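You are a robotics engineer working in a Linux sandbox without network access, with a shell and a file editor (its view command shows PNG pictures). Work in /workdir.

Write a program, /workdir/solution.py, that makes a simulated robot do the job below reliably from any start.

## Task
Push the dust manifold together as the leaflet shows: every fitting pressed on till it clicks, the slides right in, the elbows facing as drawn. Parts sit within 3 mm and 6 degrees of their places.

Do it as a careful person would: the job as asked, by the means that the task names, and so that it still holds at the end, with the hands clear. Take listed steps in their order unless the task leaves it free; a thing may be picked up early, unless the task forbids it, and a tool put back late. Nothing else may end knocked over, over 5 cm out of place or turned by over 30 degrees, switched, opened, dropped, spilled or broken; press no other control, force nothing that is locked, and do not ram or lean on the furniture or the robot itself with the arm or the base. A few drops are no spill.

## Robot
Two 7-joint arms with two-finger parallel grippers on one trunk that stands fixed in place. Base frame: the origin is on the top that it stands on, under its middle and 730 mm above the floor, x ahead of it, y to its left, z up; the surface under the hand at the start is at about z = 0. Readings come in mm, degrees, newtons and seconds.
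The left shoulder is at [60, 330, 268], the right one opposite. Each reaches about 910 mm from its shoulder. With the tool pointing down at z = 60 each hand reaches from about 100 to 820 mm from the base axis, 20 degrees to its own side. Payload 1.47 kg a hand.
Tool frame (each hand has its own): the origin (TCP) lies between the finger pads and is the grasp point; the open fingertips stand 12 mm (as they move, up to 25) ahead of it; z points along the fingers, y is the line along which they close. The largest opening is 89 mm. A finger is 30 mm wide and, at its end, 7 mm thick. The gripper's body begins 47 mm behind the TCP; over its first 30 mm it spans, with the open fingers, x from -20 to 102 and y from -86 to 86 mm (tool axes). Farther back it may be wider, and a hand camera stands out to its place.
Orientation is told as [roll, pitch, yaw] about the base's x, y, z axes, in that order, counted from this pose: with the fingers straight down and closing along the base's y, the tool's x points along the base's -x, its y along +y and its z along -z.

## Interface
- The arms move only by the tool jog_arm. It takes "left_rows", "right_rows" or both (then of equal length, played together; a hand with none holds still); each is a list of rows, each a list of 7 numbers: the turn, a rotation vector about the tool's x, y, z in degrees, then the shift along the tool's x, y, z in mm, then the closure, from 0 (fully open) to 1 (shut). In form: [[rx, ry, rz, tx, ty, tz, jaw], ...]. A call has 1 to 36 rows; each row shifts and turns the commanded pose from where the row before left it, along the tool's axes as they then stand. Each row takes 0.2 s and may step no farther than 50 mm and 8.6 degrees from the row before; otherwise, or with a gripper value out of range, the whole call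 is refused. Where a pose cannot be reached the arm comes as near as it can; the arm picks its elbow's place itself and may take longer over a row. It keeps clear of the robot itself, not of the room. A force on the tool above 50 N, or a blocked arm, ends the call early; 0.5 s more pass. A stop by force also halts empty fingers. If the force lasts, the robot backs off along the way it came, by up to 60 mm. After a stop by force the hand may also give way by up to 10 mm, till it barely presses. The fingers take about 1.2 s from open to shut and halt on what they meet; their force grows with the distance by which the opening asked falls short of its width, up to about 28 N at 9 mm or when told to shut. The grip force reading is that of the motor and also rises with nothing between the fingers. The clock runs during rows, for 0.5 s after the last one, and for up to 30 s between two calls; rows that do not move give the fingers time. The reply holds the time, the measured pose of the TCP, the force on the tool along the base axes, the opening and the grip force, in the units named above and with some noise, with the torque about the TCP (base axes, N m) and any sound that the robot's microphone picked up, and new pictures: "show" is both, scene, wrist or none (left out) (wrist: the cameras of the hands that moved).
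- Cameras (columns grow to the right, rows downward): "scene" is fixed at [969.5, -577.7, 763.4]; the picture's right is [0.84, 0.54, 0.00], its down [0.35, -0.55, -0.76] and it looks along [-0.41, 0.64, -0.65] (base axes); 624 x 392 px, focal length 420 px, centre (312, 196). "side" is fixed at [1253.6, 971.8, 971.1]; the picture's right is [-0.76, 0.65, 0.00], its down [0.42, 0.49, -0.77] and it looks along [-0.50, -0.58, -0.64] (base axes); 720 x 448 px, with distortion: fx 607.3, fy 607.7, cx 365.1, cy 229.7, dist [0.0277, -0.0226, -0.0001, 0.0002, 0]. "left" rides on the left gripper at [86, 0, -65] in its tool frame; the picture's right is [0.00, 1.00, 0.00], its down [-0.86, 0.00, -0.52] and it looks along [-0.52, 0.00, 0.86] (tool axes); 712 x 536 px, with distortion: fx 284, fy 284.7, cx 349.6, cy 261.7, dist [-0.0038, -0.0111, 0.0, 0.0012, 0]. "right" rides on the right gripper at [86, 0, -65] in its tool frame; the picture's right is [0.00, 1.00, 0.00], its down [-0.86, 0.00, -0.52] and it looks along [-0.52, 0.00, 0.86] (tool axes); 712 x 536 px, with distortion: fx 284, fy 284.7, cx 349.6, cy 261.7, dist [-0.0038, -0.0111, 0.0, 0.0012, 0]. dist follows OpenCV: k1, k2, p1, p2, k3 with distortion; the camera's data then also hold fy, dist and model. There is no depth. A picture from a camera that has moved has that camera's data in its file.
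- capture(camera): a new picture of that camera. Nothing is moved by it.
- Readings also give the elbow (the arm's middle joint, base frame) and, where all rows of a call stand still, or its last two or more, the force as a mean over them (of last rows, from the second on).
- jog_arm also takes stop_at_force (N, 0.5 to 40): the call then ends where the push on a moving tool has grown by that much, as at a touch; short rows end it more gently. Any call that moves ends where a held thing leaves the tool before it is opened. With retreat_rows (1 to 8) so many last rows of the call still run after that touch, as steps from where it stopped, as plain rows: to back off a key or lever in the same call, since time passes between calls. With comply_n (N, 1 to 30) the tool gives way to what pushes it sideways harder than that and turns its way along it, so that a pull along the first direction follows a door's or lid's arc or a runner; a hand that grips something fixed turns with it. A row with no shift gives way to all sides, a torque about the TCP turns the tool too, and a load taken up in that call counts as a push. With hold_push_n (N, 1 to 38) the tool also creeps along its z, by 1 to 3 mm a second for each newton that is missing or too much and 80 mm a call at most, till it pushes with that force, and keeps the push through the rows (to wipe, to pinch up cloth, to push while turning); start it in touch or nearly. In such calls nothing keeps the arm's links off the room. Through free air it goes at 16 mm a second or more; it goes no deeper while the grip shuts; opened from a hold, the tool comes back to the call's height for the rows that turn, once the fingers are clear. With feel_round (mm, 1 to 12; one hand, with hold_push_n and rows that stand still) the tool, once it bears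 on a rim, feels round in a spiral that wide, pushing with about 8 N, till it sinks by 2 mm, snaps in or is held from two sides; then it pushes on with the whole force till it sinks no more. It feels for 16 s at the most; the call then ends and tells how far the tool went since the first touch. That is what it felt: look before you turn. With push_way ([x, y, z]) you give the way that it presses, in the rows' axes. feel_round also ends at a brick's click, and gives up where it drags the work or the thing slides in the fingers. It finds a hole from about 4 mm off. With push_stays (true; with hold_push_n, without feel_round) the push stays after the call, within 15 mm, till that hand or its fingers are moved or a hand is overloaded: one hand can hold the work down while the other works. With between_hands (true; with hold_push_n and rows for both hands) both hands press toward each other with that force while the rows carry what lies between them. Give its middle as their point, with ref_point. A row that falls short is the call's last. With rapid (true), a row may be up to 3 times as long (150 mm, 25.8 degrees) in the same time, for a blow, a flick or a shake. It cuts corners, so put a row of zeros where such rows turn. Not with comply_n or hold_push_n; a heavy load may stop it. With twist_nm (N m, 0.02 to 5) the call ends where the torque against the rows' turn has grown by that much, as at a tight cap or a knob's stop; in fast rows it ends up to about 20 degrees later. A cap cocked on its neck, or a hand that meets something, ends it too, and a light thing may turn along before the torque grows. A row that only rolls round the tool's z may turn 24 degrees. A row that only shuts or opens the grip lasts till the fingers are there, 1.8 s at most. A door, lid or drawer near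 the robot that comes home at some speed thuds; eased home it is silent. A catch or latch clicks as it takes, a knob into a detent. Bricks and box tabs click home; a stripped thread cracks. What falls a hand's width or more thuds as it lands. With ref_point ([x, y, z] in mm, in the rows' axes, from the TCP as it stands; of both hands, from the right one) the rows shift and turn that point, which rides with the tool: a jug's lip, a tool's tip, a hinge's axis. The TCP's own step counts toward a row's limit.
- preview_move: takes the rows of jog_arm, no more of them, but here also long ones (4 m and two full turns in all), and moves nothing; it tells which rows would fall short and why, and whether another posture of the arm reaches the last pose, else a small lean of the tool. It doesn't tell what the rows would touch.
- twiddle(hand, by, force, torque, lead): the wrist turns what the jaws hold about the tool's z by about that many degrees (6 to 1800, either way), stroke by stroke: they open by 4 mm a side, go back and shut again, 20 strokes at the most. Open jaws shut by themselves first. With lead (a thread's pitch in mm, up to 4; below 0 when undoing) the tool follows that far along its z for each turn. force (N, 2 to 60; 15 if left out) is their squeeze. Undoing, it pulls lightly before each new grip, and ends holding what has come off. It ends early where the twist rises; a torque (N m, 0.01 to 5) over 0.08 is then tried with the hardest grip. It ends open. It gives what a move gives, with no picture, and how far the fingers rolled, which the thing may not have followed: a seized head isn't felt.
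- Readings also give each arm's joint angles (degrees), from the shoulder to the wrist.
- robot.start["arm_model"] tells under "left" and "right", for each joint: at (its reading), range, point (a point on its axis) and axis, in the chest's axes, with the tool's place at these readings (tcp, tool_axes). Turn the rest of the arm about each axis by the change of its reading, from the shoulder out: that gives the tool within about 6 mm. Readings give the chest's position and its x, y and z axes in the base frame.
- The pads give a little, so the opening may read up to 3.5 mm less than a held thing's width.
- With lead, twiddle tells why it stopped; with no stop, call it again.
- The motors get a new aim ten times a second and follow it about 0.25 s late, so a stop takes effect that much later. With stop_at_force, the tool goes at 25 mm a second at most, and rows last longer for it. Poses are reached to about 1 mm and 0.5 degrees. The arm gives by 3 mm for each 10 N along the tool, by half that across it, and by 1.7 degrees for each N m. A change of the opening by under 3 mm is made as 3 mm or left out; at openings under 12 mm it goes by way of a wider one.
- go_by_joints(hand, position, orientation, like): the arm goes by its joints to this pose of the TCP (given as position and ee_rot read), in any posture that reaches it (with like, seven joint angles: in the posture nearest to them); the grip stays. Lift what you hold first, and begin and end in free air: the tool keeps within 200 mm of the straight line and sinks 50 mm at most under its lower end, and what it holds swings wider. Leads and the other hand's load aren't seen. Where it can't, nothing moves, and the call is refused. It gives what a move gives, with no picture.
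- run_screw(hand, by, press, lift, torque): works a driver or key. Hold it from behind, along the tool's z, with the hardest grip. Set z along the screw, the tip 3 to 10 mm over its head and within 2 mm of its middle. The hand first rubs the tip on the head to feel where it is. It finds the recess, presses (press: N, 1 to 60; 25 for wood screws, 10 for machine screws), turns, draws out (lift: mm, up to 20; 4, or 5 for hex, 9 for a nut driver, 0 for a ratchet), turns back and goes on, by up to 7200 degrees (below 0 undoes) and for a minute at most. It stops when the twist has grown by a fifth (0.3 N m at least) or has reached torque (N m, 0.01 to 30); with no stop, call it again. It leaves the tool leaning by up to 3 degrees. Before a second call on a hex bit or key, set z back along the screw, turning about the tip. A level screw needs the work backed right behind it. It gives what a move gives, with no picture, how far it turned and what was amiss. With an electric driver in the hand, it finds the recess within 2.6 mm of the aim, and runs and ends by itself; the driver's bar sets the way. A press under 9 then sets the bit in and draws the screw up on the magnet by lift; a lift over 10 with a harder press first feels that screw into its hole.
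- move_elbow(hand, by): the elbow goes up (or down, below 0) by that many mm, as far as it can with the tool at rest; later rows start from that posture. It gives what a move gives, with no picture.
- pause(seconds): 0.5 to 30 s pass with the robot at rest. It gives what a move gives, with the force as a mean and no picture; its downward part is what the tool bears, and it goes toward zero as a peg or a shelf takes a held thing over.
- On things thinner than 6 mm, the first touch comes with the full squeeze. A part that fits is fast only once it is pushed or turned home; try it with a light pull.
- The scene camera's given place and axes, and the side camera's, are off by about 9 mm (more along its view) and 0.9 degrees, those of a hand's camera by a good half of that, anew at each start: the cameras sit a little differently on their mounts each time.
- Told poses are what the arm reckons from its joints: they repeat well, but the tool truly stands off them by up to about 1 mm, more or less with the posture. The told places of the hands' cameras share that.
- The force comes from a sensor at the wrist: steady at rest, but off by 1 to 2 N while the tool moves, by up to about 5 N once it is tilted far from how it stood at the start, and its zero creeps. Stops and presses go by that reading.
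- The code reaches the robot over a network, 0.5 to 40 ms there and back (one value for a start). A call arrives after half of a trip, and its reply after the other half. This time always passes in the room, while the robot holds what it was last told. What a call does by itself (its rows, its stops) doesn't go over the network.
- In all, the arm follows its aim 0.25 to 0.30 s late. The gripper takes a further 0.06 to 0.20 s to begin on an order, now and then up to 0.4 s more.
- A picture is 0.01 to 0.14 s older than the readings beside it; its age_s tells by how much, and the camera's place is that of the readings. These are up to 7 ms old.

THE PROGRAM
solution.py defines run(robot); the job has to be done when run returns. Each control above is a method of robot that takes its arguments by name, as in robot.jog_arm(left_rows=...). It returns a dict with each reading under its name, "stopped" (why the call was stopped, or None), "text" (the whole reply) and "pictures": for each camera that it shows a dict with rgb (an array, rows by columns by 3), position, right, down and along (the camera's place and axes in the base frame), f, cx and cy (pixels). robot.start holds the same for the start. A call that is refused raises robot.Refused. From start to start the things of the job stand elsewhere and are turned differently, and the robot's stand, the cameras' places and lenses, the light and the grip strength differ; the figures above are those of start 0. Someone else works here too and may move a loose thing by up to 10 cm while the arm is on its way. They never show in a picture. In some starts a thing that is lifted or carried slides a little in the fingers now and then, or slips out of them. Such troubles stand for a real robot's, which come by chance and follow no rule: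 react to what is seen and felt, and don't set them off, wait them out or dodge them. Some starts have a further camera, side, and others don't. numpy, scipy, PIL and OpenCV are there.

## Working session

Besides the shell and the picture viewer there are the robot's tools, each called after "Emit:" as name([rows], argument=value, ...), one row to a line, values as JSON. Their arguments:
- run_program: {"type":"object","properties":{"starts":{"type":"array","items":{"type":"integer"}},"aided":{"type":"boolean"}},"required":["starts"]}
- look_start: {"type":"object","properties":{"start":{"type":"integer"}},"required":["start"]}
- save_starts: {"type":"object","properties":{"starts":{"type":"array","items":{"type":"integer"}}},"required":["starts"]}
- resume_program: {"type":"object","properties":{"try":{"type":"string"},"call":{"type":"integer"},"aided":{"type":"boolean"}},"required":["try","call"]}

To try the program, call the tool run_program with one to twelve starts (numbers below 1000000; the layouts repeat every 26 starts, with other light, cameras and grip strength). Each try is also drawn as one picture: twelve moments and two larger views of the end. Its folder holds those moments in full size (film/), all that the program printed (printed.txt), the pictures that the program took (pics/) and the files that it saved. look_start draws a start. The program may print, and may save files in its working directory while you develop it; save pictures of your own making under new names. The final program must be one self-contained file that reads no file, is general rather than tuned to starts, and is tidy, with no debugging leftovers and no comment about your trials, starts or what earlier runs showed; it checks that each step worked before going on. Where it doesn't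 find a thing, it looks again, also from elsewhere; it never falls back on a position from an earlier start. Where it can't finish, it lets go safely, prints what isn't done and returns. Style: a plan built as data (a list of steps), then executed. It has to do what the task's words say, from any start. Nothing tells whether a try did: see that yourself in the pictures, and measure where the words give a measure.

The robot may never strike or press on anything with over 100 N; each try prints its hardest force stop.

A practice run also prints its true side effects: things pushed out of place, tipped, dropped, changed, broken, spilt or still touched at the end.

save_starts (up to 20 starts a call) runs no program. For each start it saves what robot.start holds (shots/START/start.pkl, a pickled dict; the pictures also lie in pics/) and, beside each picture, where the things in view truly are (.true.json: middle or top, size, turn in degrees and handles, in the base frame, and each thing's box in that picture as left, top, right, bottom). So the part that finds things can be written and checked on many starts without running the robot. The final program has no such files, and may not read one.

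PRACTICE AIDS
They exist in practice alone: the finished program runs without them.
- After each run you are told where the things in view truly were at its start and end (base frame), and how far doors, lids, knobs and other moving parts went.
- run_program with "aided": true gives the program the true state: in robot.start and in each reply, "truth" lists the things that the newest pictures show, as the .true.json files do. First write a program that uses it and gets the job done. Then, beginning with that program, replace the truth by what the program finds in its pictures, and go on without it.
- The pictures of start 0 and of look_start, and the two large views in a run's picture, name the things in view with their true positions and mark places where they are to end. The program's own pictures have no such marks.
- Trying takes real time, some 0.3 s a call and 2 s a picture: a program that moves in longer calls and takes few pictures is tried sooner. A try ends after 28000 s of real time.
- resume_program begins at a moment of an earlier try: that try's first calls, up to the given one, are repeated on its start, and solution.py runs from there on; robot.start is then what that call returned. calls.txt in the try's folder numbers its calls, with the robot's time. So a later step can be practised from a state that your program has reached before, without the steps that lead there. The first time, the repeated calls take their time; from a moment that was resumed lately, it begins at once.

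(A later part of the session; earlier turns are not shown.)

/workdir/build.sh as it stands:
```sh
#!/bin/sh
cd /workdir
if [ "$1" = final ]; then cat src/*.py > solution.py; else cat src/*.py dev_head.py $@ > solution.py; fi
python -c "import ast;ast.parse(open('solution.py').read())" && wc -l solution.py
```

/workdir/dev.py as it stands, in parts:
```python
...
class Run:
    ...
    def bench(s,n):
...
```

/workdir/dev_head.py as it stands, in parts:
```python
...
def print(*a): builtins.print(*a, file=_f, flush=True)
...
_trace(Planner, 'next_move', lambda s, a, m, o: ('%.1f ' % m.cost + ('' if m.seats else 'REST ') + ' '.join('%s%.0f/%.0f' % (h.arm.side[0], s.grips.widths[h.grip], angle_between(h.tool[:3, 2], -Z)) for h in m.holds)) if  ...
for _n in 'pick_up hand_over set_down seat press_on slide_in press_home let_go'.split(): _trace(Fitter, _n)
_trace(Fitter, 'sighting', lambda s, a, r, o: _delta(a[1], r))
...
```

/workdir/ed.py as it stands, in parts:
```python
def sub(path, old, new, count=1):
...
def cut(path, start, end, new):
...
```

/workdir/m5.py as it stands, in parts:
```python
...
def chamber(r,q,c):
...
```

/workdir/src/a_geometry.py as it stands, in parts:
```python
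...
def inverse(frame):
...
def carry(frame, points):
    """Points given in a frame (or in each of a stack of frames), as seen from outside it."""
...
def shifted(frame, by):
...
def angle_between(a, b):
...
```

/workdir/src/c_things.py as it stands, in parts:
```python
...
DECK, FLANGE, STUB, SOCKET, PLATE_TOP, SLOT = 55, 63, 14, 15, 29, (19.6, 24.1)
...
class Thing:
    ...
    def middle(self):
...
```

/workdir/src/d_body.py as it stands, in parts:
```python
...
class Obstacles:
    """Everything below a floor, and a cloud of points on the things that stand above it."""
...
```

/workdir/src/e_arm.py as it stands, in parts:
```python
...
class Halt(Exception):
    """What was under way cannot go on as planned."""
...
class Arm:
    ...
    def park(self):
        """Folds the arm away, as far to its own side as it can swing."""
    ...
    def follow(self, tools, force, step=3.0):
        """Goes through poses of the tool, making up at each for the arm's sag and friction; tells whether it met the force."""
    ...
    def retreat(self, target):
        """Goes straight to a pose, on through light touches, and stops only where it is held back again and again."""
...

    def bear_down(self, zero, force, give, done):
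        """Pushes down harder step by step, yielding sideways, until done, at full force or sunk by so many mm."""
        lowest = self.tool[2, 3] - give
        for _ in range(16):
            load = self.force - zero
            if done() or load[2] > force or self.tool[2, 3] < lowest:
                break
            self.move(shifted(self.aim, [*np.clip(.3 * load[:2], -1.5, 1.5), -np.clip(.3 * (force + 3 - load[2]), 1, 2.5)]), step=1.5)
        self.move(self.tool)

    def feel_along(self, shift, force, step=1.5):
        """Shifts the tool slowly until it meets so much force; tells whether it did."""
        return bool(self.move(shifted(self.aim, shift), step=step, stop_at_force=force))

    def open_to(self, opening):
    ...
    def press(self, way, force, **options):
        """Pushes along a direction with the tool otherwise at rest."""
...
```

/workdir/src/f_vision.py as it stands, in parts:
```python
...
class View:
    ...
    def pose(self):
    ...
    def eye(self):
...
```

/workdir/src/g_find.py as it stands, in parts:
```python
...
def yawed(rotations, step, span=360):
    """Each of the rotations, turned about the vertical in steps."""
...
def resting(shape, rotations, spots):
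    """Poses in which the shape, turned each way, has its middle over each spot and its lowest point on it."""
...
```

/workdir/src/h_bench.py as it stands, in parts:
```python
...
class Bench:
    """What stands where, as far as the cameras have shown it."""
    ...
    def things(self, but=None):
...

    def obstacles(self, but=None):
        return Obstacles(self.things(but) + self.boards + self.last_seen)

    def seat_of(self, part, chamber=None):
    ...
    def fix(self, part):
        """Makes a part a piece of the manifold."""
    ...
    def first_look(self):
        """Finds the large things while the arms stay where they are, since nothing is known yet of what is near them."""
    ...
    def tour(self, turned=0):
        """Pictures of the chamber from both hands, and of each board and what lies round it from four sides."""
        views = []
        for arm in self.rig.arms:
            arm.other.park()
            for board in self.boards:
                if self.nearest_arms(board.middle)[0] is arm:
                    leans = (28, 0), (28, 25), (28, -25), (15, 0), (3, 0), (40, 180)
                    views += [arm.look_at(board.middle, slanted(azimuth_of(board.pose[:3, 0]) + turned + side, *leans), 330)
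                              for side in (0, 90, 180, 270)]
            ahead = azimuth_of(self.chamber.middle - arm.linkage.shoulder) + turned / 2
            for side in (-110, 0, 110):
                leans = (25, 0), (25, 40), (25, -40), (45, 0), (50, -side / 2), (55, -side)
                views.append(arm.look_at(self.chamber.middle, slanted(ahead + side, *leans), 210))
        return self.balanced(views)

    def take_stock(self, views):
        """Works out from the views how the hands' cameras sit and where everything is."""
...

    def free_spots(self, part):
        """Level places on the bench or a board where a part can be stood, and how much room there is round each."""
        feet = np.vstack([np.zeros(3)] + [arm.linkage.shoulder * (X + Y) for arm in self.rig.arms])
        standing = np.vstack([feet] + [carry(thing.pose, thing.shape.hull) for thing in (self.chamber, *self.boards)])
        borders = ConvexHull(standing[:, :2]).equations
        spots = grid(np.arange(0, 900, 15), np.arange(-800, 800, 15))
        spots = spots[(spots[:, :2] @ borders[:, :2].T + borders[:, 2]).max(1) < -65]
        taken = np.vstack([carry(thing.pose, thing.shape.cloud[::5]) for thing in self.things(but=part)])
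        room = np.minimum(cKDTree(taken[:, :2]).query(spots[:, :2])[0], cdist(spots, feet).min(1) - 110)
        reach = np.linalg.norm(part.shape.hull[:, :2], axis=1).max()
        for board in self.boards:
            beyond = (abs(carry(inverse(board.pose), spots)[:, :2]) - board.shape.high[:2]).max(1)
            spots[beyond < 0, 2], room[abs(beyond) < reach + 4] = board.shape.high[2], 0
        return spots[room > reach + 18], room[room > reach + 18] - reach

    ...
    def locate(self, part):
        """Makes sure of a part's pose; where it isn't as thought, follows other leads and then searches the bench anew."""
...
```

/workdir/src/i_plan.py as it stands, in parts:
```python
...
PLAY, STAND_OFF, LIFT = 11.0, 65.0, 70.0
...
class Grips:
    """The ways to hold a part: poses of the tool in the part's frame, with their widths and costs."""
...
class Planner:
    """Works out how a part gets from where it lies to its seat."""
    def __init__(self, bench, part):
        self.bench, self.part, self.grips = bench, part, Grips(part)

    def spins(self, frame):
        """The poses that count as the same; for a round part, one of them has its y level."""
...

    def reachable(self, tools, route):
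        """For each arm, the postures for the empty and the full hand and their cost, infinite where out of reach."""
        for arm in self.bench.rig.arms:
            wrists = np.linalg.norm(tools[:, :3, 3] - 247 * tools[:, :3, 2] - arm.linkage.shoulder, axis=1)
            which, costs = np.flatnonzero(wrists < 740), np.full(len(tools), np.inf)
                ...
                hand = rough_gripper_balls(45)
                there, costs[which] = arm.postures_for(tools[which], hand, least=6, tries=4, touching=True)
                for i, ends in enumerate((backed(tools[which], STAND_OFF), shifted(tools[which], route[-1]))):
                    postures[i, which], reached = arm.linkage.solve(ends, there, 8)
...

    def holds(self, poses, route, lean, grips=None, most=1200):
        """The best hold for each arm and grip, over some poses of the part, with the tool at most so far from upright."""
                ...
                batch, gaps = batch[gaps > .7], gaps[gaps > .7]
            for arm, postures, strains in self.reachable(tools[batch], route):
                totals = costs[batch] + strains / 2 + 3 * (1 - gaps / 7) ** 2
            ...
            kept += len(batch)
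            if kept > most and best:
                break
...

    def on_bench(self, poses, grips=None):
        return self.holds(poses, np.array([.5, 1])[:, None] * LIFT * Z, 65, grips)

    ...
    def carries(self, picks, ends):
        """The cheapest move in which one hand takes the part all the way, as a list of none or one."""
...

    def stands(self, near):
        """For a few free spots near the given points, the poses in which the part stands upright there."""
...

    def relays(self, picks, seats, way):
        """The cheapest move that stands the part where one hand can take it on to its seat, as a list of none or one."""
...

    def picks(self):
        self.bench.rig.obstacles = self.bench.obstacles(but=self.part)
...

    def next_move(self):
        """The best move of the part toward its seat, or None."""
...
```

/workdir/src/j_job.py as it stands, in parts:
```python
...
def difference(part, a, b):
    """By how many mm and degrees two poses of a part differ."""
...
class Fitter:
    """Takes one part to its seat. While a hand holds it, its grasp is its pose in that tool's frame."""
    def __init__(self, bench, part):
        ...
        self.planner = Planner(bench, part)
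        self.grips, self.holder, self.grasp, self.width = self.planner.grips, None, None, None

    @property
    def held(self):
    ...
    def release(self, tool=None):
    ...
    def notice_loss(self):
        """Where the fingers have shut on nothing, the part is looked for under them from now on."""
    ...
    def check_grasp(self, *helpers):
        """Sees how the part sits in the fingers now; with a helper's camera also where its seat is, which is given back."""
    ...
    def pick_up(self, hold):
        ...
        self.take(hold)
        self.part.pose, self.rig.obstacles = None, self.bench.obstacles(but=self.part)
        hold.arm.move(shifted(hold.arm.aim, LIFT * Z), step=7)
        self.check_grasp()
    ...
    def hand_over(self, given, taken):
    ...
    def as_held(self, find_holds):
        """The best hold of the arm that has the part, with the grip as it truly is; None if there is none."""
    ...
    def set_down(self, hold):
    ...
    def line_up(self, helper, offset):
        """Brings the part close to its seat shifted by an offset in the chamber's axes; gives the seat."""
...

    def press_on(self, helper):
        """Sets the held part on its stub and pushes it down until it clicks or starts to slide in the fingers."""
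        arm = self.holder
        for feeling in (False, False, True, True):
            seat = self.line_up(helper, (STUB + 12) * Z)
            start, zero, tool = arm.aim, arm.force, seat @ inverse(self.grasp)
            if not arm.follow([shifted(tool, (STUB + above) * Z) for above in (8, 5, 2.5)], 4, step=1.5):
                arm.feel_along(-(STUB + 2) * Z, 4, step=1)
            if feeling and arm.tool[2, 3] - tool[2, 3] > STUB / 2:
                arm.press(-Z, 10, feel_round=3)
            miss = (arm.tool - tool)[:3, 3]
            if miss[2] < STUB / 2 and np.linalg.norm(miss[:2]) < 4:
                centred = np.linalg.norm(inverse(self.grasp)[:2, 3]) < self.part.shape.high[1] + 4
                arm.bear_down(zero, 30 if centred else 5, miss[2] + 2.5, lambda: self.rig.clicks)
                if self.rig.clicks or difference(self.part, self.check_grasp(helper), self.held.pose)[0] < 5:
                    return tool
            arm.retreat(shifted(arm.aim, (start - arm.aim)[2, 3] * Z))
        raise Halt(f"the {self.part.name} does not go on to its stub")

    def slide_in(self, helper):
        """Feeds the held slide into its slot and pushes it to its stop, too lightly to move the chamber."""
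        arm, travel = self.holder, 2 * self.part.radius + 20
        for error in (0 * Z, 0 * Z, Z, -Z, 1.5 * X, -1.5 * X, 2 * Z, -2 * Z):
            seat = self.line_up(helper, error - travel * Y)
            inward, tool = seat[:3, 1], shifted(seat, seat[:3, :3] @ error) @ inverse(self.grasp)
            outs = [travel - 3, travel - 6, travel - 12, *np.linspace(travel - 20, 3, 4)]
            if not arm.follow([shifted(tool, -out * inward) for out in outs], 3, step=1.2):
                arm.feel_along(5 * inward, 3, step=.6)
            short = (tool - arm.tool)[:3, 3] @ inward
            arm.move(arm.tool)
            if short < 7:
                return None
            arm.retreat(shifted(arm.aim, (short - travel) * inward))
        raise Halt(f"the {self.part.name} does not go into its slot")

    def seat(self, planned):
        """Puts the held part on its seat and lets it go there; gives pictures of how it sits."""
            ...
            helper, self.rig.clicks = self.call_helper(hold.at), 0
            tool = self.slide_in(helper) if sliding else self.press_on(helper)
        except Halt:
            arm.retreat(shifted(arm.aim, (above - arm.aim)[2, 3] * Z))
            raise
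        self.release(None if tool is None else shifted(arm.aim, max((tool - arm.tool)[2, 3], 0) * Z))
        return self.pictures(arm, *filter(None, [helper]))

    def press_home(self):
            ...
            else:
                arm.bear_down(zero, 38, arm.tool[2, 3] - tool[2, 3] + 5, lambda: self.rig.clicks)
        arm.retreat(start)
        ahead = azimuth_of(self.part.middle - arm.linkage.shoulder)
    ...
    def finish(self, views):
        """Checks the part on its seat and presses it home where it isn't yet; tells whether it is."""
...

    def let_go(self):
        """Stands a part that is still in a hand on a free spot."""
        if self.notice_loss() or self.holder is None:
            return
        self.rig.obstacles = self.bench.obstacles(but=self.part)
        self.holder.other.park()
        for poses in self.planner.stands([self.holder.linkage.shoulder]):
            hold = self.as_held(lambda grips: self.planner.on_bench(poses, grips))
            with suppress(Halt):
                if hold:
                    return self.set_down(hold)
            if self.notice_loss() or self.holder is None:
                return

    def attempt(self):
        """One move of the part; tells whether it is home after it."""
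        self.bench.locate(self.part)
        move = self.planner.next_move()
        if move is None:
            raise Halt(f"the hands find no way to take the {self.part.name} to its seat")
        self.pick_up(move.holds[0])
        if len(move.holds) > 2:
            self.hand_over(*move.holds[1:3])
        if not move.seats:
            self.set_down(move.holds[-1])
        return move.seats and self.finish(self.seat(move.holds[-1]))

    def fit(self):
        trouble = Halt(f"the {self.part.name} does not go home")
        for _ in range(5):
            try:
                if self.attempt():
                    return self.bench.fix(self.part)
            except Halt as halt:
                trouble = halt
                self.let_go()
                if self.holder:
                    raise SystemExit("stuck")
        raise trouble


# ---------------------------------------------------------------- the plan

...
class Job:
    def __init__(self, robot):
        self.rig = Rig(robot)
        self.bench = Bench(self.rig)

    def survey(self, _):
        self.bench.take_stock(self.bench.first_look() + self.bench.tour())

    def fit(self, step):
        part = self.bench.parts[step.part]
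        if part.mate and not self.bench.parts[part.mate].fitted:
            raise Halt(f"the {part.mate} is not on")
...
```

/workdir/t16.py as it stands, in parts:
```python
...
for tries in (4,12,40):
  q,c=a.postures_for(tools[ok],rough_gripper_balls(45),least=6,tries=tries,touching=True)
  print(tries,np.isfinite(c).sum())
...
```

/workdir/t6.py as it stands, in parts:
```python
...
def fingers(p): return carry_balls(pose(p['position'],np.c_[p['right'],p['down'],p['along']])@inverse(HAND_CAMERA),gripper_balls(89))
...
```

```bash
cd /workdir && cat ed.py && cat > p1.py <<'E'
from ed import *
cut('e_arm.py','    def bear_down(','    def feel_along(','''    def ease(self, way, goal, force, zero, step):
        """Pushes along a direction step by step, yielding sideways, up to a click, so much force or the goal pose."""
        for _ in range(60):
            load = self.force - zero
            against = -load @ way
            if self.rig.clicks or against > force or (goal - self.tool)[:3, 3] @ way < 0:
                break
            aside = load + against * way
            onward = np.clip(.3 * (force + 3 - against - np.linalg.norm(aside)), .5, step)
            self.move(shifted(self.aim, np.clip(.3 * aside, -1.5, 1.5) + onward * way), step=1.7)
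        self.move(self.tool)

''')
cut('j_job.py','    def press_on(','    def seat(','''    def press_on(self, helper):
        """Sets the held part on its stub and pushes it down until it clicks or starts to slide in the fingers."""
        arm = self.holder
        for feeling in (False, False, True, True):
            seat = self.line_up(helper, (STUB + 12) * Z)
            start, zero, tool = arm.aim, arm.force, seat @ inverse(self.grasp)
            if not arm.follow([shifted(tool, (STUB + above) * Z) for above in (8, 5, 2.5)], 4, step=1.5):
                arm.feel_along(-(STUB + 1) * Z, 4, step=1)
            arm.ease(-Z, shifted(tool, -2.5 * Z), 5, zero, step=1)
            if feeling and (arm.tool - tool)[2, 3] > STUB - 4:
                arm.press(-Z, 10, feel_round=3)
            miss = (arm.tool - tool)[:3, 3]
            if miss[2] < STUB - 4 and np.linalg.norm(miss[:2]) < 4:
                if np.linalg.norm(inverse(self.grasp)[:2, 3]) < self.part.shape.high[1] + 4:
                    arm.ease(-Z, shifted(tool, -2.5 * Z), 30, zero, step=2.5)
                if self.rig.clicks or difference(self.part, self.check_grasp(helper), self.held.pose)[0] < 6:
                    return shifted(arm.aim, max((tool - arm.tool)[2, 3], 0) * Z)
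            arm.retreat(shifted(arm.aim, (start - arm.aim)[2, 3] * Z))
        raise Halt(f"the {self.part.name} does not go on to its stub")

    def slide_in(self, helper):
        """Feeds the held slide into its slot and pushes it to its stop, too lightly to move the chamber."""
        arm, travel = self.holder, 2 * self.part.radius + 20
        for error in (0 * Z, 0 * Z, 1.5 * X, -1.5 * X, 1.2 * Z, -1.2 * Z, 3 * X, -3 * X):
            seat = self.line_up(helper, error - travel * Y)
            zero, inward, tool = arm.force, seat[:3, 1], shifted(seat, seat[:3, :3] @ error) @ inverse(self.grasp)
            arm.follow([shifted(tool, (ahead - travel) * inward) for ahead in (2, 4.5)], 3, step=1.2)
            arm.ease(inward, shifted(tool, 1.5 * inward), 4.5, zero, step=1.5)
            short = (tool - arm.tool)[:3, 3] @ inward
            if short < 7:
                return arm.aim
            arm.retreat(shifted(arm.aim, (short - travel) * inward))
        raise Halt(f"the {self.part.name} does not go into its slot")

''')
sub('j_job.py','''            tool = self.slide_in(helper) if sliding else self.press_on(helper)
''','''            slack = self.slide_in(helper) if sliding else self.press_on(helper)
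''')
sub('j_job.py','''        self.release(None if tool is None else shifted(arm.aim, max((tool - arm.tool)[2, 3], 0) * Z))
''','''        self.release(slack)
''')
sub('j_job.py','''        arm.other.park()
        arm.open_to(self.part.crown.width)''','''        arm.other.park()
        arm.open_to(self.part.crown.width)''')
sub('j_job.py','''                arm.bear_down(zero, 38, arm.tool[2, 3] - tool[2, 3] + 5, lambda: self.rig.clicks)
''','''                arm.ease(-Z, shifted(tool, -5 * Z), 38, zero, step=2.5)
''')
cut('j_job.py','    def let_go(','# ---------------------------------------------------------------- the plan','''    def let_go(self):
        """Puts a part that is still in a hand on a free spot, upright or as it lay, or else on what is under it."""
        if self.notice_loss() or self.holder is None:
            return
        self.rig.obstacles = self.bench.obstacles(but=self.part)
        self.holder.other.park()
        for poses in self.planner.stands([self.holder.linkage.shoulder], self.lay):
            hold = self.as_held(lambda grips: self.planner.on_bench(poses, grips))
            with suppress(Halt):
                if hold:
                    self.set_down(hold)
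            if self.notice_loss() or self.holder is None:
                return
        self.holder.feel_along(-self.held.middle[2] * Z, 4, step=5)
        self.release()

    def carry_out(self, move):
        """Makes a move; tells whether the part is home after it. Whatever happens, the hands are empty afterward."""
        try:
            self.pick_up(move.holds[0])
            if len(move.holds) > 2:
                self.hand_over(*move.holds[1:3])
            if not move.seats:
                self.set_down(move.holds[-1])
            return move.seats and self.finish(self.seat(move.holds[-1]))
        except Halt as halt:
            self.trouble = str(halt)
            self.let_go()
            return False

    def make_room(self):
        """Puts aside a part that keeps the fingers from this one; tells whether there was such a part."""
        for other in self.planner.in_the_way():
            mover = Fitter(self.bench, other)
            self.bench.locate(other)
            if move := mover.planner.aside():
                mover.carry_out(move)
                return True
        return False

    def fit(self):
        for _ in range(7):
            self.bench.locate(self.part)
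            move = self.planner.next_move()
            if move is None and not self.make_room():
                raise Halt(f"the hands find no way to take the {self.part.name} to its seat")
            if move and self.carry_out(move):
                return self.bench.fix(self.part)
        raise Halt(self.trouble)


''')
sub('j_job.py','''        self.grips, self.holder, self.grasp, self.width = self.planner.grips, None, None, None
''','''        self.grips, self.holder, self.grasp, self.width, self.lay = self.planner.grips, None, None, None, None
        self.trouble = f"the {part.name} does not go home"
''')
sub('j_job.py','''        self.part.pose, self.rig.obstacles = None, self.bench.obstacles(but=self.part)
''','''        self.lay, self.part.pose, self.rig.obstacles = self.held.pose, None, self.bench.obstacles(but=self.part)
''')
sub('j_job.py','''        self.bench = Bench(self.rig)

    def survey(self, _):
        self.bench.take_stock(self.bench.first_look() + self.bench.tour())

    def fit(self, step):
        part = self.bench.parts[step.part]
''','''        self.bench, self.surveyed = Bench(self.rig), False

    def survey(self, _):
        self.bench.take_stock(self.bench.first_look() + self.bench.tour())
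        self.surveyed = True

    def fit(self, step):
        part = self.bench.parts[step.part]
        if not self.surveyed:
            raise Halt("the bench has not been made out")
''')
cut('i_plan.py','    def stands(','    def relays(','''    def stands(self, near, *lays):
        """For a few free spots near the given points, the poses in which the part stands there upright, then as in some poses."""
        for rotation in (frame[:3, :3] for frame in (np.eye(4), *lays)):
            spots, room = self.bench.free_spots(self.part, rotation)
            costs = np.maximum(cdist(spots, near), 420).max(1) / 70 - np.minimum(room, 75) / 25
            for _ in range(min(5, len(spots))):
                spot = spots[costs.argmin()]
                costs += np.maximum(90 - np.linalg.norm(spots - spot, axis=1), 0)
                yield resting(self.part.shape, yawed([rotation], 30), spot[None])

''')
cut('i_plan.py','    def picks(','    def next_move(','''    def picks(self, without=None):
        """The holds that take the part from where it is; the postures are searched harder if none is found at once."""
        self.bench.rig.obstacles = Obstacles([thing for thing in self.bench.solids(but=self.part) if thing is not without])
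        for self.tries in (4, 40):
            if holds := self.on_bench(self.spins(self.part.pose)):
                break
        self.tries = 4
        return holds

    def in_the_way(self):
        """The loose parts close by, first those without which the part is easiest to pick up."""
        cloud = cKDTree(carry(self.part.pose, self.part.shape.cloud))
        gaps = {other: cloud.query(carry(other.pose, other.shape.hull))[0].min() for other in self.bench.loose}
        near = [other for other, gap in gaps.items() if other is not self.part and gap < 45]
        return sorted(near, key=lambda other: min([hold.cost for hold in self.picks(other)], default=20 + gaps[other]))

    def aside(self):
        """The cheapest move of the part to a free spot, or None."""
        picks = self.picks()
        for poses in self.stands([picks[0].arm.linkage.shoulder], picks[0].at) if picks else ():
            for move in self.carries(picks, self.on_bench(poses, [hold.grip for hold in picks])):
                return replace(move, seats=False)
        return None

''')
sub('i_plan.py','''least=6, tries=4, touching=True)
                for i, ends''','''least=6, tries=self.tries, touching=True)
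                for i, ends''')
sub('i_plan.py','''        self.bench, self.part, self.grips = bench, part, Grips(part)
''','''        self.bench, self.part, self.grips, self.tries = bench, part, Grips(part), 4
''')
sub('h_bench.py','''    def obstacles(self, but=None):
        return Obstacles(self.things(but) + self.boards + self.last_seen)
''','''    def solids(self, but=None):
        return self.things(but) + self.boards + self.last_seen

    def obstacles(self, but=None):
        return Obstacles(self.solids(but))
''')
sub('h_bench.py','''    def free_spots(self, part):
        """Level places on the bench or a board where a part can be stood, and how much room there is round each."""''','''    def free_spots(self, part, rotation):
        """Level places on the bench or a board where a part, so turned, can be put, and how much room there is round each."""''')
sub('h_bench.py','''        reach = np.linalg.norm(part.shape.hull[:, :2], axis=1).max()
''','''        reach = np.linalg.norm((part.shape.hull - part.shape.middle) @ rotation[:2].T, axis=1).max()
''')
E
python p1.py && grep -n "rig.clicks" src/*.py
```

```text
def sub(path, old, new, count=1):
    path='/workdir/src/'+path if '/' not in path else path
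    s=open(path).read(); assert old in s, (path, old); open(path,'w').write(s.replace(old,new,count))
def cut(path, start, end, new):
    path='/workdir/src/'+path if '/' not in path else path
    s=open(path).read(); i=s.index(start); j=s.index(end,i) if end else len(s); open(path,'w').write(s[:i]+new+s[j:])
src/e_arm.py:228:            if self.rig.clicks or against > force or (goal - self.tool)[:3, 3] @ way < 0:
src/j_job.py:181:                if self.rig.clicks or difference(self.part, self.check_grasp(helper), self.held.pose)[0] < 6:
src/j_job.py:211:            helper, self.rig.clicks = self.call_helper(hold.at), 0
src/j_job.py:249:        return difference(self.part, seat, fit.pose) if sureness > DOUBTFUL or self.rig.clicks else (np.inf, np.inf)
src/j_job.py:255:            if shift < 1.3 and angle < 4 if self.part.kind == "slide" else self.rig.clicks:
```

```bash
cd /workdir && cat > p1.py <<'E'
from ed import *
sub('i_plan.py','''        for self.tries in (4, 40):
            if holds := self.on_bench(self.spins(self.part.pose)):
                break
        self.tries = 4
        return holds
''','''        poses = self.spins(self.part.pose)
        return self.on_bench(poses) or self.on_bench(poses, tries=40)
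''')
sub('i_plan.py','tries=self.tries','tries=tries')
sub('i_plan.py','self.bench, self.part, self.grips, self.tries = bench, part, Grips(part), 4','self.bench, self.part, self.grips = bench, part, Grips(part)')
sub('i_plan.py','def reachable(self, tools, route):','def reachable(self, tools, route, tries):')
sub('i_plan.py','def holds(self, poses, route, lean, grips=None, most=1200):','def holds(self, poses, route, lean, grips=None, tries=4):')
sub('i_plan.py','self.reachable(tools[batch], route):','self.reachable(tools[batch], route, tries):')
sub('i_plan.py','if kept > most and best:','if kept > 1200 and best:')
sub('i_plan.py','''    def on_bench(self, poses, grips=None):
        return self.holds(poses, np.array([.5, 1])[:, None] * LIFT * Z, 65, grips)''','''    def on_bench(self, poses, grips=None, tries=4):
        return self.holds(poses, np.array([.5, 1])[:, None] * LIFT * Z, 65, grips, tries)''')
sub('/workdir/dev_head.py',"'pick_up hand_over set_down seat press_on slide_in press_home let_go'","'pick_up hand_over set_down seat press_on slide_in press_home let_go make_room'")
E
python p1.py && export OMP_NUM_THREADS=1 OPENBLAS_NUM_THREADS=1 && cat > t15.py <<'E'
from dev import *
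R=Run('015_start119'); b=R.bench('small riser'); p=b.parts['small riser']
P=Planner(b,p); t=time.time(); k=P.in_the_way(); print([x.name for x in k],time.time()-t)
m=Planner(b,k[0]).aside(); print(m and [(h.arm.side,h.cost,h.at[:3,3],angle_between(h.at[:3,2],Z)) for h in m.holds],time.time()-t)
E
python t15.py; python t13.py 0 24; ./build.sh
```

```text
['medium elbow'] 0.7171881198883057
[('left', np.float64(1.2700964731881708), array([486.06, 328.8 ,  32.93]), np.float64(108.11178702569279)), ('left', np.float64(3.436611126979983), array([263.04, 373.6 ,  24.15]), np.float64(108.11178702569279))] 1.6827173233032227
24 adaptor t106 6.0 r36/22 r36/90 1s
   yellow slide t1 10.9 r14/45 r14/45 1s
   small elbow t104 5.2 r32/13 r32/50 l28/71 l28/15 z274 4s
2313 solution.py
```

Emit:
run_program(starts=[104,119,128,113], aided=true)

```text
start 104: the program ran to its end; ended at 1197 s after 815 calls; force stops 0; side effects: none; picture: runs/016_start104/film.png
truly, at the start (base frame, mm): dust manifold chamber middle [445.0, 135.0, 39.0], turned 87.0 degrees; red gate slide middle [613.0, -107.0, 20.0], turned 85.0 degrees; yellow gate slide middle [624.0, -267.0, 20.0], turned -118.0 degrees; blue gate slide middle [602.0, -178.0, 20.0], turned 81.0 degrees; red blast gate middle [451.0, -187.0, 31.0], turned -87.0 degrees; large riser pipe middle [501.0, 429.0, 31.0], turned 78.0 degrees; large pipe elbow middle [531.0, 501.0, 41.0], turned 88.0 degrees; yellow blast gate middle [387.0, -314.0, 27.0], turned -142.0 degrees; medium riser pipe middle [405.0, 423.0, 27.0], turned -123.0 degrees; medium pipe elbow middle [634.0, 259.0, 17.0], turned -49.0 degrees; blue blast gate middle [505.0, -288.0, 31.0], turned 129.0 degrees; small riser pipe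 middle [401.0, 568.0, 23.0], turned -6.0 degrees; small pipe elbow middle [644.0, 550.0, 23.0], turned -103.0 degrees; green blanking cap middle [372.0, -219.0, 19.0], turned 112.0 degrees; vacuum hose adaptor middle [511.0, -93.0, 31.0], turned 148.0 degrees; pipe fitting board middle [529.0, 447.0, 11.0], turned 88.0 degrees
truly, at the end (base frame, mm): dust manifold chamber middle [445.0, 135.0, 39.0], turned 87.0 degrees; red gate slide middle [494.0, 32.0, 93.0], turned 87.0 degrees; yellow gate slide middle [500.0, 137.0, 93.0], turned 86.0 degrees; blue gate slide middle [506.0, 237.0, 93.0], turned 87.0 degrees; red blast gate middle [481.0, 33.0, 85.0], turned 87.0 degrees; large riser pipe middle [481.0, 33.0, 134.0], turned -130.0 degrees; large pipe elbow middle [481.0, 27.0, 195.0], turned 88.0 degrees; yellow blast gate middle [487.0, 138.0, 85.0], turned 86.0 degrees; medium riser pipe middle [487.0, 138.0, 127.0], turned -97.0 degrees; medium pipe elbow middle [493.0, 138.0, 176.0], turned 87.0 degrees; blue blast gate middle [492.0, 238.0, 85.0], turned 86.0 degrees; small riser pipe middle [492.0, 238.0, 119.0], turned 86.0 degrees; small pipe elbow middle [493.0, 244.0, 157.0], turned 84.0 degrees; green blanking cap middle [390.0, 88.0, 73.0], turned 54.0 degrees; vacuum hose adaptor middle [396.0, 198.0, 96.0], turned -48.0 degrees; new featherboard middle [266.0, -555.0, 7.0], turned 176.0 degrees

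start 119: the program ran to its end; ended at 1510 s after 1069 calls; force stops 0; side effects: none; picture: runs/016_start119/film.png
truly, at the start (base frame, mm): dust manifold chamber middle [460.0, 130.0, 39.0], turned 90.0 degrees; red gate slide middle [619.0, -84.0, 20.0], turned 114.0 degrees; yellow gate slide middle [673.0, -271.0, 17.0], turned -82.0 degrees; blue gate slide middle [575.0, -164.0, 20.0], turned 8.0 degrees; red blast gate middle [477.0, -152.0, 31.0], turned 91.0 degrees; large riser pipe middle [623.0, 454.0, 31.0], turned 125.0 degrees; large pipe elbow middle [458.0, 501.0, 29.0], turned 88.0 degrees; yellow blast gate middle [498.0, -77.0, 31.0], turned 90.0 degrees; medium riser pipe middle [361.0, 347.0, 26.0], turned 171.0 degrees; medium pipe elbow middle [505.0, 349.0, 26.0], turned -73.0 degrees; blue blast gate middle [439.0, -337.0, 21.0], turned -171.0 degrees; small riser pipe middle [470.0, 312.0, 19.0], turned -156.0 degrees; small pipe elbow middle [575.0, 559.0, 23.0], turned 27.0 degrees; green blanking cap middle [398.0, -101.0, 19.0], turned 90.0 degrees; vacuum hose adaptor middle [368.0, -172.0, 31.0], turned 131.0 degrees; manifold leaflet middle [218.0, 97.0, 133.0], turned 89.0 degrees
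truly, at the end (base frame, mm): dust manifold chamber middle [460.0, 130.0, 39.0], turned 90.0 degrees; red gate slide middle [515.0, 30.0, 93.0], turned 91.0 degrees; yellow gate slide middle [515.0, 135.0, 93.0], turned 90.0 degrees; blue gate slide middle [516.0, 235.0, 93.0], turned 91.0 degrees; red blast gate middle [502.0, 30.0, 85.0], turned 90.0 degrees; large riser pipe middle [502.0, 30.0, 134.0], turned 90.0 degrees; large pipe elbow middle [502.0, 24.0, 195.0], turned 89.0 degrees; yellow blast gate middle [502.0, 135.0, 85.0], turned 90.0 degrees; medium riser pipe middle [502.0, 135.0, 127.0], turned -30.0 degrees; medium pipe elbow middle [508.0, 135.0, 176.0], turned 90.0 degrees; blue blast gate middle [502.0, 235.0, 85.0], turned 91.0 degrees; small riser pipe middle [502.0, 235.0, 119.0], turned 164.0 degrees; small pipe elbow middle [502.0, 241.0, 157.0], turned 94.0 degrees; green blanking cap middle [408.0, 80.0, 73.0], turned 105.0 degrees; vacuum hose adaptor middle [408.0, 190.0, 96.0], turned 91.0 degrees; manifold leaflet middle [218.0, 97.0, 133.0], turned 89.0 degrees

start 128: the program ran to its end; ended at 1585 s after 984 calls; force stops 0; side effects: none; picture: runs/016_start128/film.png
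truly, at the start (base frame, mm): dust manifold chamber middle [416.0, -46.0, 39.0], turned 132.0 degrees; red gate slide middle [635.0, -130.0, 20.0], turned 134.0 degrees; yellow gate slide middle [798.0, -231.0, 20.0], turned 69.0 degrees; blue gate slide middle [702.0, -175.0, 20.0], turned -30.0 degrees; red blast gate middle [634.0, -254.0, 31.0], turned -159.0 degrees; large riser pipe middle [8.0, 146.0, 30.0], turned -120.0 degrees; large pipe elbow middle [209.0, 146.0, 29.0], turned 87.0 degrees; yellow blast gate middle [541.0, -206.0, 31.0], turned 134.0 degrees; medium riser pipe middle [208.0, 45.0, 26.0], turned -150.0 degrees; medium pipe elbow middle [288.0, 151.0, 26.0], turned 165.0 degrees; blue blast gate middle [557.0, -351.0, 31.0], turned -172.0 degrees; small riser pipe middle [100.0, 19.0, 19.0], turned -59.0 degrees; small pipe elbow middle [190.0, 316.0, 23.0], turned -38.0 degrees; green blanking cap middle [481.0, -291.0, 19.0], turned 169.0 degrees; vacuum hose adaptor middle [568.0, -426.0, 28.0], turned 176.0 degrees; manifold leaflet middle [263.0, -303.0, 133.0], turned 133.0 degrees
truly, at the end (base frame, mm): dust manifold chamber middle [416.0, -46.0, 39.0], turned 132.0 degrees; red gate slide middle [524.0, -83.0, 93.0], turned 132.0 degrees; yellow gate slide middle [454.0, -6.0, 93.0], turned 132.0 degrees; blue gate slide middle [387.0, 69.0, 93.0], turned 132.0 degrees; red blast gate middle [514.0, -92.0, 85.0], turned 132.0 degrees; large riser pipe middle [8.0, 147.0, 30.0], turned -126.0 degrees; large pipe elbow middle [209.0, 146.0, 29.0], turned 87.0 degrees; yellow blast gate middle [444.0, -14.0, 85.0], turned 132.0 degrees; medium riser pipe middle [444.0, -14.0, 127.0], turned -107.0 degrees; medium pipe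 elbow middle [448.0, -10.0, 176.0], turned 131.0 degrees; blue blast gate middle [377.0, 60.0, 85.0], turned 131.0 degrees; small riser pipe middle [377.0, 60.0, 119.0], turned 129.0 degrees; small pipe elbow middle [373.0, 64.0, 157.0], turned 132.0 degrees; green blanking cap middle [410.0, -118.0, 73.0], turned -158.0 degrees; vacuum hose adaptor middle [337.0, -36.0, 96.0], turned 162.0 degrees; manifold leaflet middle [270.0, -307.0, 133.0], turned 130.0 degrees

start 113: the program ran to its end; ended at 4426 s after 3368 calls; force stops 8, the hardest at 55 N; side effects: none; picture: runs/016_start113/film.png
truly, at the start (base frame, mm): dust manifold chamber middle [409.0, 51.0, 39.0], turned 48.0 degrees; red gate slide middle [370.0, -241.0, 20.0], turned -126.0 degrees; yellow gate slide middle [223.0, -367.0, 20.0], turned 133.0 degrees; blue gate slide middle [291.0, -256.0, 20.0], turned 46.0 degrees; red blast gate middle [221.0, -189.0, 31.0], turned 46.0 degrees; large riser pipe middle [823.0, 277.0, 30.0], turned 34.0 degrees; large pipe elbow middle [753.0, 249.0, 29.0], turned 152.0 degrees; yellow blast gate middle [257.0, -113.0, 31.0], turned -144.0 degrees; medium riser pipe middle [530.0, 249.0, 26.0], turned -33.0 degrees; medium pipe elbow middle [724.0, 159.0, 26.0], turned 96.0 degrees; blue blast gate middle [156.0, -131.0, 31.0], turned -180.0 degrees; small riser pipe middle [702.0, 334.0, 24.0], turned -103.0 degrees; small pipe elbow middle [857.0, 214.0, 23.0], turned 178.0 degrees; green blanking cap middle [179.0, -314.0, 19.0], turned 39.0 degrees; vacuum hose adaptor middle [32.0, -227.0, 23.0], turned -118.0 degrees; manifold leaflet middle [206.0, 208.0, 99.0], turned 59.0 degrees
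truly, at the end (base frame, mm): dust manifold chamber middle [408.0, 53.0, 39.0], turned 48.0 degrees; red gate slide middle [370.0, -241.0, 20.0], turned -126.0 degrees; yellow gate slide middle [628.0, 250.0, 20.0], turned 118.0 degrees; blue gate slide middle [150.0, -109.0, 20.0], turned -180.0 degrees; red blast gate middle [221.0, -189.0, 31.0], turned 46.0 degrees; large riser pipe middle [821.0, 278.0, 30.0], turned 32.0 degrees; large pipe elbow middle [753.0, 249.0, 29.0], turned 152.0 degrees; yellow blast gate middle [443.0, 28.0, 85.0], turned 138.0 degrees; medium riser pipe middle [443.0, 28.0, 127.0], turned -56.0 degrees; medium pipe elbow middle [447.0, 24.0, 176.0], turned 47.0 degrees; blue blast gate middle [509.0, 103.0, 85.0], turned -41.0 degrees; small riser pipe middle [509.0, 103.0, 119.0], turned 85.0 degrees; small pipe elbow middle [513.0, 108.0, 157.0], turned 50.0 degrees; green blanking cap middle [336.0, 50.0, 73.0], turned 5.0 degrees; vacuum hose adaptor middle [32.0, -227.0, 23.0], turned -118.0 degrees
```

```bash
cd /workdir && cat > ov.sh <<'E'
#!/bin/sh
# overview of a run: only what went amiss
for d in /workdir/runs/$1*; do echo "== $(basename $d)"; python - "$d" <<'P'
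import sys,re
cur=None; out=[]
for i,l in enumerate(open(sys.argv[1]+'/log.txt'),1):
    s=l.strip()
    if s.startswith('> fit '): cur=s[6:]; out.append([i,cur,[]]); continue
    if not out:
        if 'MISSING' in s or 'HALT' in s: print('  survey:',s[:90])
        m=re.match(r'(\w+ ?\w*) err \[(.*?)\]',s)
        if m and max(abs(float(x)) for x in m.group(2).split())>4: print('  survey:',s[:70])
        continue
    e=out[-1][2]
    if 'HALT' in s: e.append('%d HALT %s'%(i,re.sub(r' -?\d\.\d\d| nan','',s[8:])[:75]))
    elif s.startswith('< next_move'):
        t=re.sub(r' ?cpu.*','',s[12:].strip()); e.append(t)
    elif s.startswith(('> press_home','> make_room','> tour')): e.append(s[2:])
    elif 'feel=' in s: e.append('feel')
    elif s.startswith('< confirm') and 'False' in s: e.append('%d unconfirmed'%i)
    elif s.startswith('< inspect'):
        m=re.search(r'([\d.]+|inf) mm ([\d.]+|inf) deg',s)
        if float(m.group(1))>1.3 or float(m.group(2))>2.5: e.append('%d insp %s/%s'%(i,*m.groups()))
    elif re.search('STOP.*(50 N|above|blocked|exceed)',s): e.append('%d BIGFORCE'%i)
    elif s.startswith(('Not done','real','Traceback','The mani')): out.append([i,s[:110],['']])
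for i,c,e in out:
    if len(e)>1 or (e and (e[0]=='' or not re.match(r'[0-6]\.\d [lr]\S+ [lr]\S+$',e[0]))): print(' ',i,c,'|',' ; '.join(e)[:int(sys.argv[2]) if len(sys.argv)>2 else 420])
P
done
E
chmod +x ov.sh; ./ov.sh 016_start104; ./ov.sh 016_start119; ./ov.sh 016_start128
```

```text
== 016_start104
  670 small riser | 4.0 l25/22 l25/75 ; press_home
  907 small elbow | 4.5 l32/3 l32/35 r28/59 r28/21 ; 1016 insp 2.3/1.8 ; press_home ; 1043 insp 0.8/3.0
  1045 medium elbow | 3.9 l39/2 l39/49 r35/60 r35/15
  1201 The manifold is complete. | 
  1202 real 1213 cpu 176 calls 815 pics 152 | 
== 016_start119
  193 blue gate | 4.6 l41/13 l41/58 r41/76 r41/15
  635 red slide | 2.0 r14/0 r14/0 ; 658 HALT check_grasp the red slide slipped out of the fingers ; 1.8 r14/0 r14/0
  849 small riser | NONE ; make_room ; 4.8 l25/37 l25/45
  1060 large riser | 3.1 l40/3 l40/90 ; 1088 HALT seat the large riser has slid in the fingers ; 3.5 r40/33 r40/60
  1168 small elbow | 4.0 l32/2 l32/58 r28/37 r28/21 ; 1274 insp 1.8/3.1 ; press_home ; 1302 insp 1.7/3.6 ; press_home ; 1327 insp 0.6/3.3
  1329 medium elbow | 7.4 l39/24 l39/42 r35/53 r35/15 ; 1372 HALT sighting the medium elbow is not where it was ; 6.6 l39/43 l39/72 r35/84 r35/15
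  1479 large elbow | 5.3 l47/44 l47/90 ; 1544 insp 2.9/1.4
  1554 The manifold is complete. | 
  1555 real 1485 cpu 237 calls 1063 pics 197 | 
== 016_start128
  503 yellow slide | 11.2 REST r14/45 r14/45 ; 524 BIGFORCE ; 526 HALT pick_up the yellow slide could not be gripped ; 12.8 REST r14/45 r14/45 ; 544 BIGFORCE ; 546 HALT pick_up the yellow slide could not be gripped ; 14.4 REST r14/45 r14/45 ; 1.9 r14/0 r14/0
  919 large riser | 4.2 r40/25 r40/75 ; 938 HALT pick_up the right arm finds no clear way ; 4.2 r40/25 r40/75 ; 955 HALT pick_up the right arm finds no clear way ; 4.1 r40/38 r40/60 ; 972 HALT pick_up the right arm finds no clear way ; 4.1 r40/38 r40/60 ; 989 HALT pick_up the right arm finds no clear way ; 4.2 r40/38 r40/60 ; 1006 HALT pick_up the right arm finds no clear way ; 4.1 r40/38 r40/60 ; 1023 HALT pick_up the right arm finds n
  1048 large riser | 4.1 r40/25 r40/75 ; 1071 HALT pick_up go_by_joints was refused: it found no way there; nothing moved ; 4.1 r40/25 r40/75 ; 1095 HALT pick_up go_by_joints was refused: it found no way there; nothing moved ; 4.1 r40/25 r40/75 ; 1119 HALT pick_up go_by_joints was refused: it found no way there; nothing moved ; 4.1 r40/25 r40/75 ; 1143 HALT pick_up go_by_joints was refused: it found no way there; nothing moved ; 4.1 r40/
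  1218 small elbow | 5.1 r32/13 r32/58 l28/70 l28/15
  1327 medium elbow | 3.8 r39/3 r39/56 l35/35 l35/15 ; 1420 insp 2.4/1.7 ; press_home
  1449 large elbow | 1450 HALT fit the large riser is not on
  1451 large elbow | 1452 HALT fit the large riser is not on
  1455 Not done: fit large riser: go_by_joints was refused: it found no way there; nothing moved | 
  1456 Not done: fit large elbow: the large riser is not on | 
  1457 real 1495 cpu 336 calls 960 pics 155 | 
```

```bash
cd /workdir && ./ov.sh 016_start113; ls -la --time-style=full-iso runs/016_start1*/log.txt runs/016_start1*/pics/000_scene.png | cut -c30-
```

```text
== 016_start113
  survey: adaptor err [289.7 366.3   8.6] tilt 86.6/100 yaw 43.6/-118.0
  63 adaptor | 75 unconfirmed ; tour ; 5.3 l36/9 l36/90 ; 131 HALT pick_up the left arm finds no clear way ; 5.3 l36/9 l36/90 ; 155 HALT pick_up the left arm finds no clear way ; 5.3 l36/9 l36/90 ; 179 HALT pick_up the left arm finds no clear way ; 5.3 l36/9 l36/90 ; 203 HALT pick_up the left arm finds no clear way ; 5.3 l36/9 l36/90 ; 227 HALT pick_up the left arm finds no clear way ; 5.3 l36/9 l36/90 ; 251 HALT pick_up the left a
  355 adaptor | 5.3 l36/9 l36/90 ; 380 HALT pick_up the left arm finds no clear way ; 5.3 l36/10 l36/90 ; 404 HALT pick_up the left arm finds no clear way ; 5.3 l36/9 l36/90 ; 428 HALT pick_up the left arm finds no clear way ; 5.3 l36/9 l36/90 ; 452 HALT pick_up the left arm finds no clear way ; 5.3 l36/9 l36/90 ; 476 HALT pick_up the left arm finds no clear way ; 5.3 l36/9 l36/90 ; 500 HALT pick_up the left arm finds no clear way ;
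  527 blue gate | 1.5 l41/1 l41/0 ; 609 insp 1.9/1.7
  611 yellow gate | 1.3 l48/1 l48/0 ; 631 HALT pick_up the left arm fell short: stopped (left hand): the force on the tool ; 1.3 l48/1 l48/0 ; 650 HALT pick_up the left arm fell short: stopped (left hand): the force on the tool ; 1.3 l48/1 l48/0 ; 669 HALT pick_up the left arm fell short: stopped (left hand): the force on the tool ; 1.3 l48/1 l48/0 ; 688 HALT pick_up the left arm fell short: stopped (left hand): the force on the tool ; 
  748 red gate | 1.1 l56/15 l56/15 ; 766 BIGFORCE ; 767 HALT pick_up the left arm fell short: stopped (left hand): the force on the tool ; 1.0 l56/15 l56/15 ; 791 HALT pick_up go_by_joints was refused: it found no way there; nothing moved ; 1.1 l56/15 l56/15 ; 821 HALT pick_up go_by_joints was refused: it found no way there; nothing moved ; 1.0 l56/15 l56/15 ; 850 HALT pick_up go_by_joints was refused: it found no way there; nothing 
  936 yellow gate | 1.3 l48/1 l48/0 ; 1017 insp 2.0/0.7
  1018 red gate | 1.1 l56/14 l56/15 ; 1042 HALT pick_up go_by_joints was refused: it found no way there; nothing moved ; 1.0 l56/15 l56/15 ; 1067 HALT pick_up go_by_joints was refused: it found no way there; nothing moved ; 1.0 l56/14 l56/15 ; 1097 HALT pick_up go_by_joints was refused: it found no way there; nothing moved ; 1.1 l56/15 l56/15 ; 1121 HALT pick_up go_by_joints was refused: it found no way there; nothing moved ; 1.1 l56/
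  1208 blue slide | 2.3 l14/1 l14/1 ; 1265 HALT slide_in the blue slide or its seat has moved ; 1276 HALT set_down go_by_joints was refused: it found no way there; nothing moved ; 2.1 l14/15 l14/14 ; 1326 HALT slide_in the blue slide or its seat has moved ; 5.1 l14/17 l14/29 ; 1529 HALT slide_in the blue slide does not go into its slot ; 1544 HALT set_down go_by_joints was refused: it found no way there; nothing moved ; 2.9 l14/15 l14/1
  1808 yellow slide | 2.5 l14/15 l14/14 ; 1990 HALT slide_in the yellow slide does not go into its slot ; 1.7 l14/0 l14/1 ; 2170 HALT slide_in the yellow slide does not go into its slot ; 1.7 l14/0 l14/1 ; 2369 HALT slide_in the yellow slide does not go into its slot ; 1.6 l14/1 l14/1 ; 2562 HALT slide_in the yellow slide does not go into its slot ; 1.6 l14/0 l14/1 ; 2730 HALT slide_in the yellow slide does not go into its slot ; 1.6 l14/
  3118 red slide | 3119 HALT fit the red gate is not on
  3120 blue slide | 3.3 l14/16 l14/14 ; 3147 HALT pick_up go_by_joints was refused: it found no way there; nothing moved ; 3.3 l14/16 l14/14 ; 3175 HALT pick_up go_by_joints was refused: it found no way there; nothing moved ; 3.3 l14/16 l14/14 ; 3203 HALT pick_up go_by_joints was refused: it found no way there; nothing moved ; 3.3 l14/15 l14/14 ; 3231 HALT pick_up go_by_joints was refused: it found no way there; nothing moved ; 3.3 l14/
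  3318 yellow slide | 1.8 l14/1 l14/1 ; 3485 HALT slide_in the yellow slide does not go into its slot ; 1.7 l14/1 l14/1 ; 3675 HALT slide_in the yellow slide does not go into its slot ; 1.7 l14/1 l14/1 ; 3867 HALT slide_in the yellow slide does not go into its slot ; 1.7 l14/1 l14/1 ; 4044 HALT slide_in the yellow slide does not go into its slot ; 1.6 l14/1 l14/1 ; 4221 HALT slide_in the yellow slide does not go into its slot ; 1.6 l14/1 
  4626 red slide | 4627 HALT fit the red gate is not on
  4705 medium riser | 3.8 r32/21 r32/75 ; 4771 insp 2.2/1.3
  4773 large riser | 4774 HALT fit the red gate is not on
  4775 large riser | 4776 HALT fit the red gate is not on
  4777 small elbow | 6.3 l32/24 l32/32 r28/62 r28/15 ; press_home
  4894 medium elbow | 3.8 l39/10 l39/34 r35/62 r35/15 ; 4993 insp 2.7/0.7 ; press_home ; 5025 insp 1.4/1.3
  5027 large elbow | 5028 HALT fit the large riser is not on
  5029 large elbow | 5030 HALT fit the large riser is not on
  5034 Not done: fit adaptor: the left arm finds no clear way | 
  5035 Not done: fit red gate: go_by_joints was refused: it found no way there; nothing moved | 
  5036 Not done: fit blue slide: go_by_joints was refused: it found no way there; nothing moved | 
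  5037 Not done: fit yellow slide: the yellow slide does not go into its slot | 
  5038 Not done: fit red slide: the red gate is not on | 
  5039 Not done: fit large riser: the red gate is not on | 
  5040 Not done: fit large elbow: the large riser is not on | 
  5041 real 3793 cpu 422 calls 3287 pics 676 | 
34 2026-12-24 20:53:07.289582712 +0000 runs/016_start104/log.txt
07 1970-01-01 00:00:00.000000000 +0000 runs/016_start104/pics/000_scene.png
55 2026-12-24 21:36:08.296234997 +0000 runs/016_start113/log.txt
68 1970-01-01 00:00:00.000000000 +0000 runs/016_start113/pics/000_scene.png
26 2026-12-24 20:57:39.956137636 +0000 runs/016_start119/log.txt
66 1970-01-01 00:00:00.000000000 +0000 runs/016_start119/pics/000_scene.png
88 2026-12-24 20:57:48.698242341 +0000 runs/016_start128/log.txt
19 1970-01-01 00:00:00.000000000 +0000 runs/016_start128/pics/000_scene.png
```

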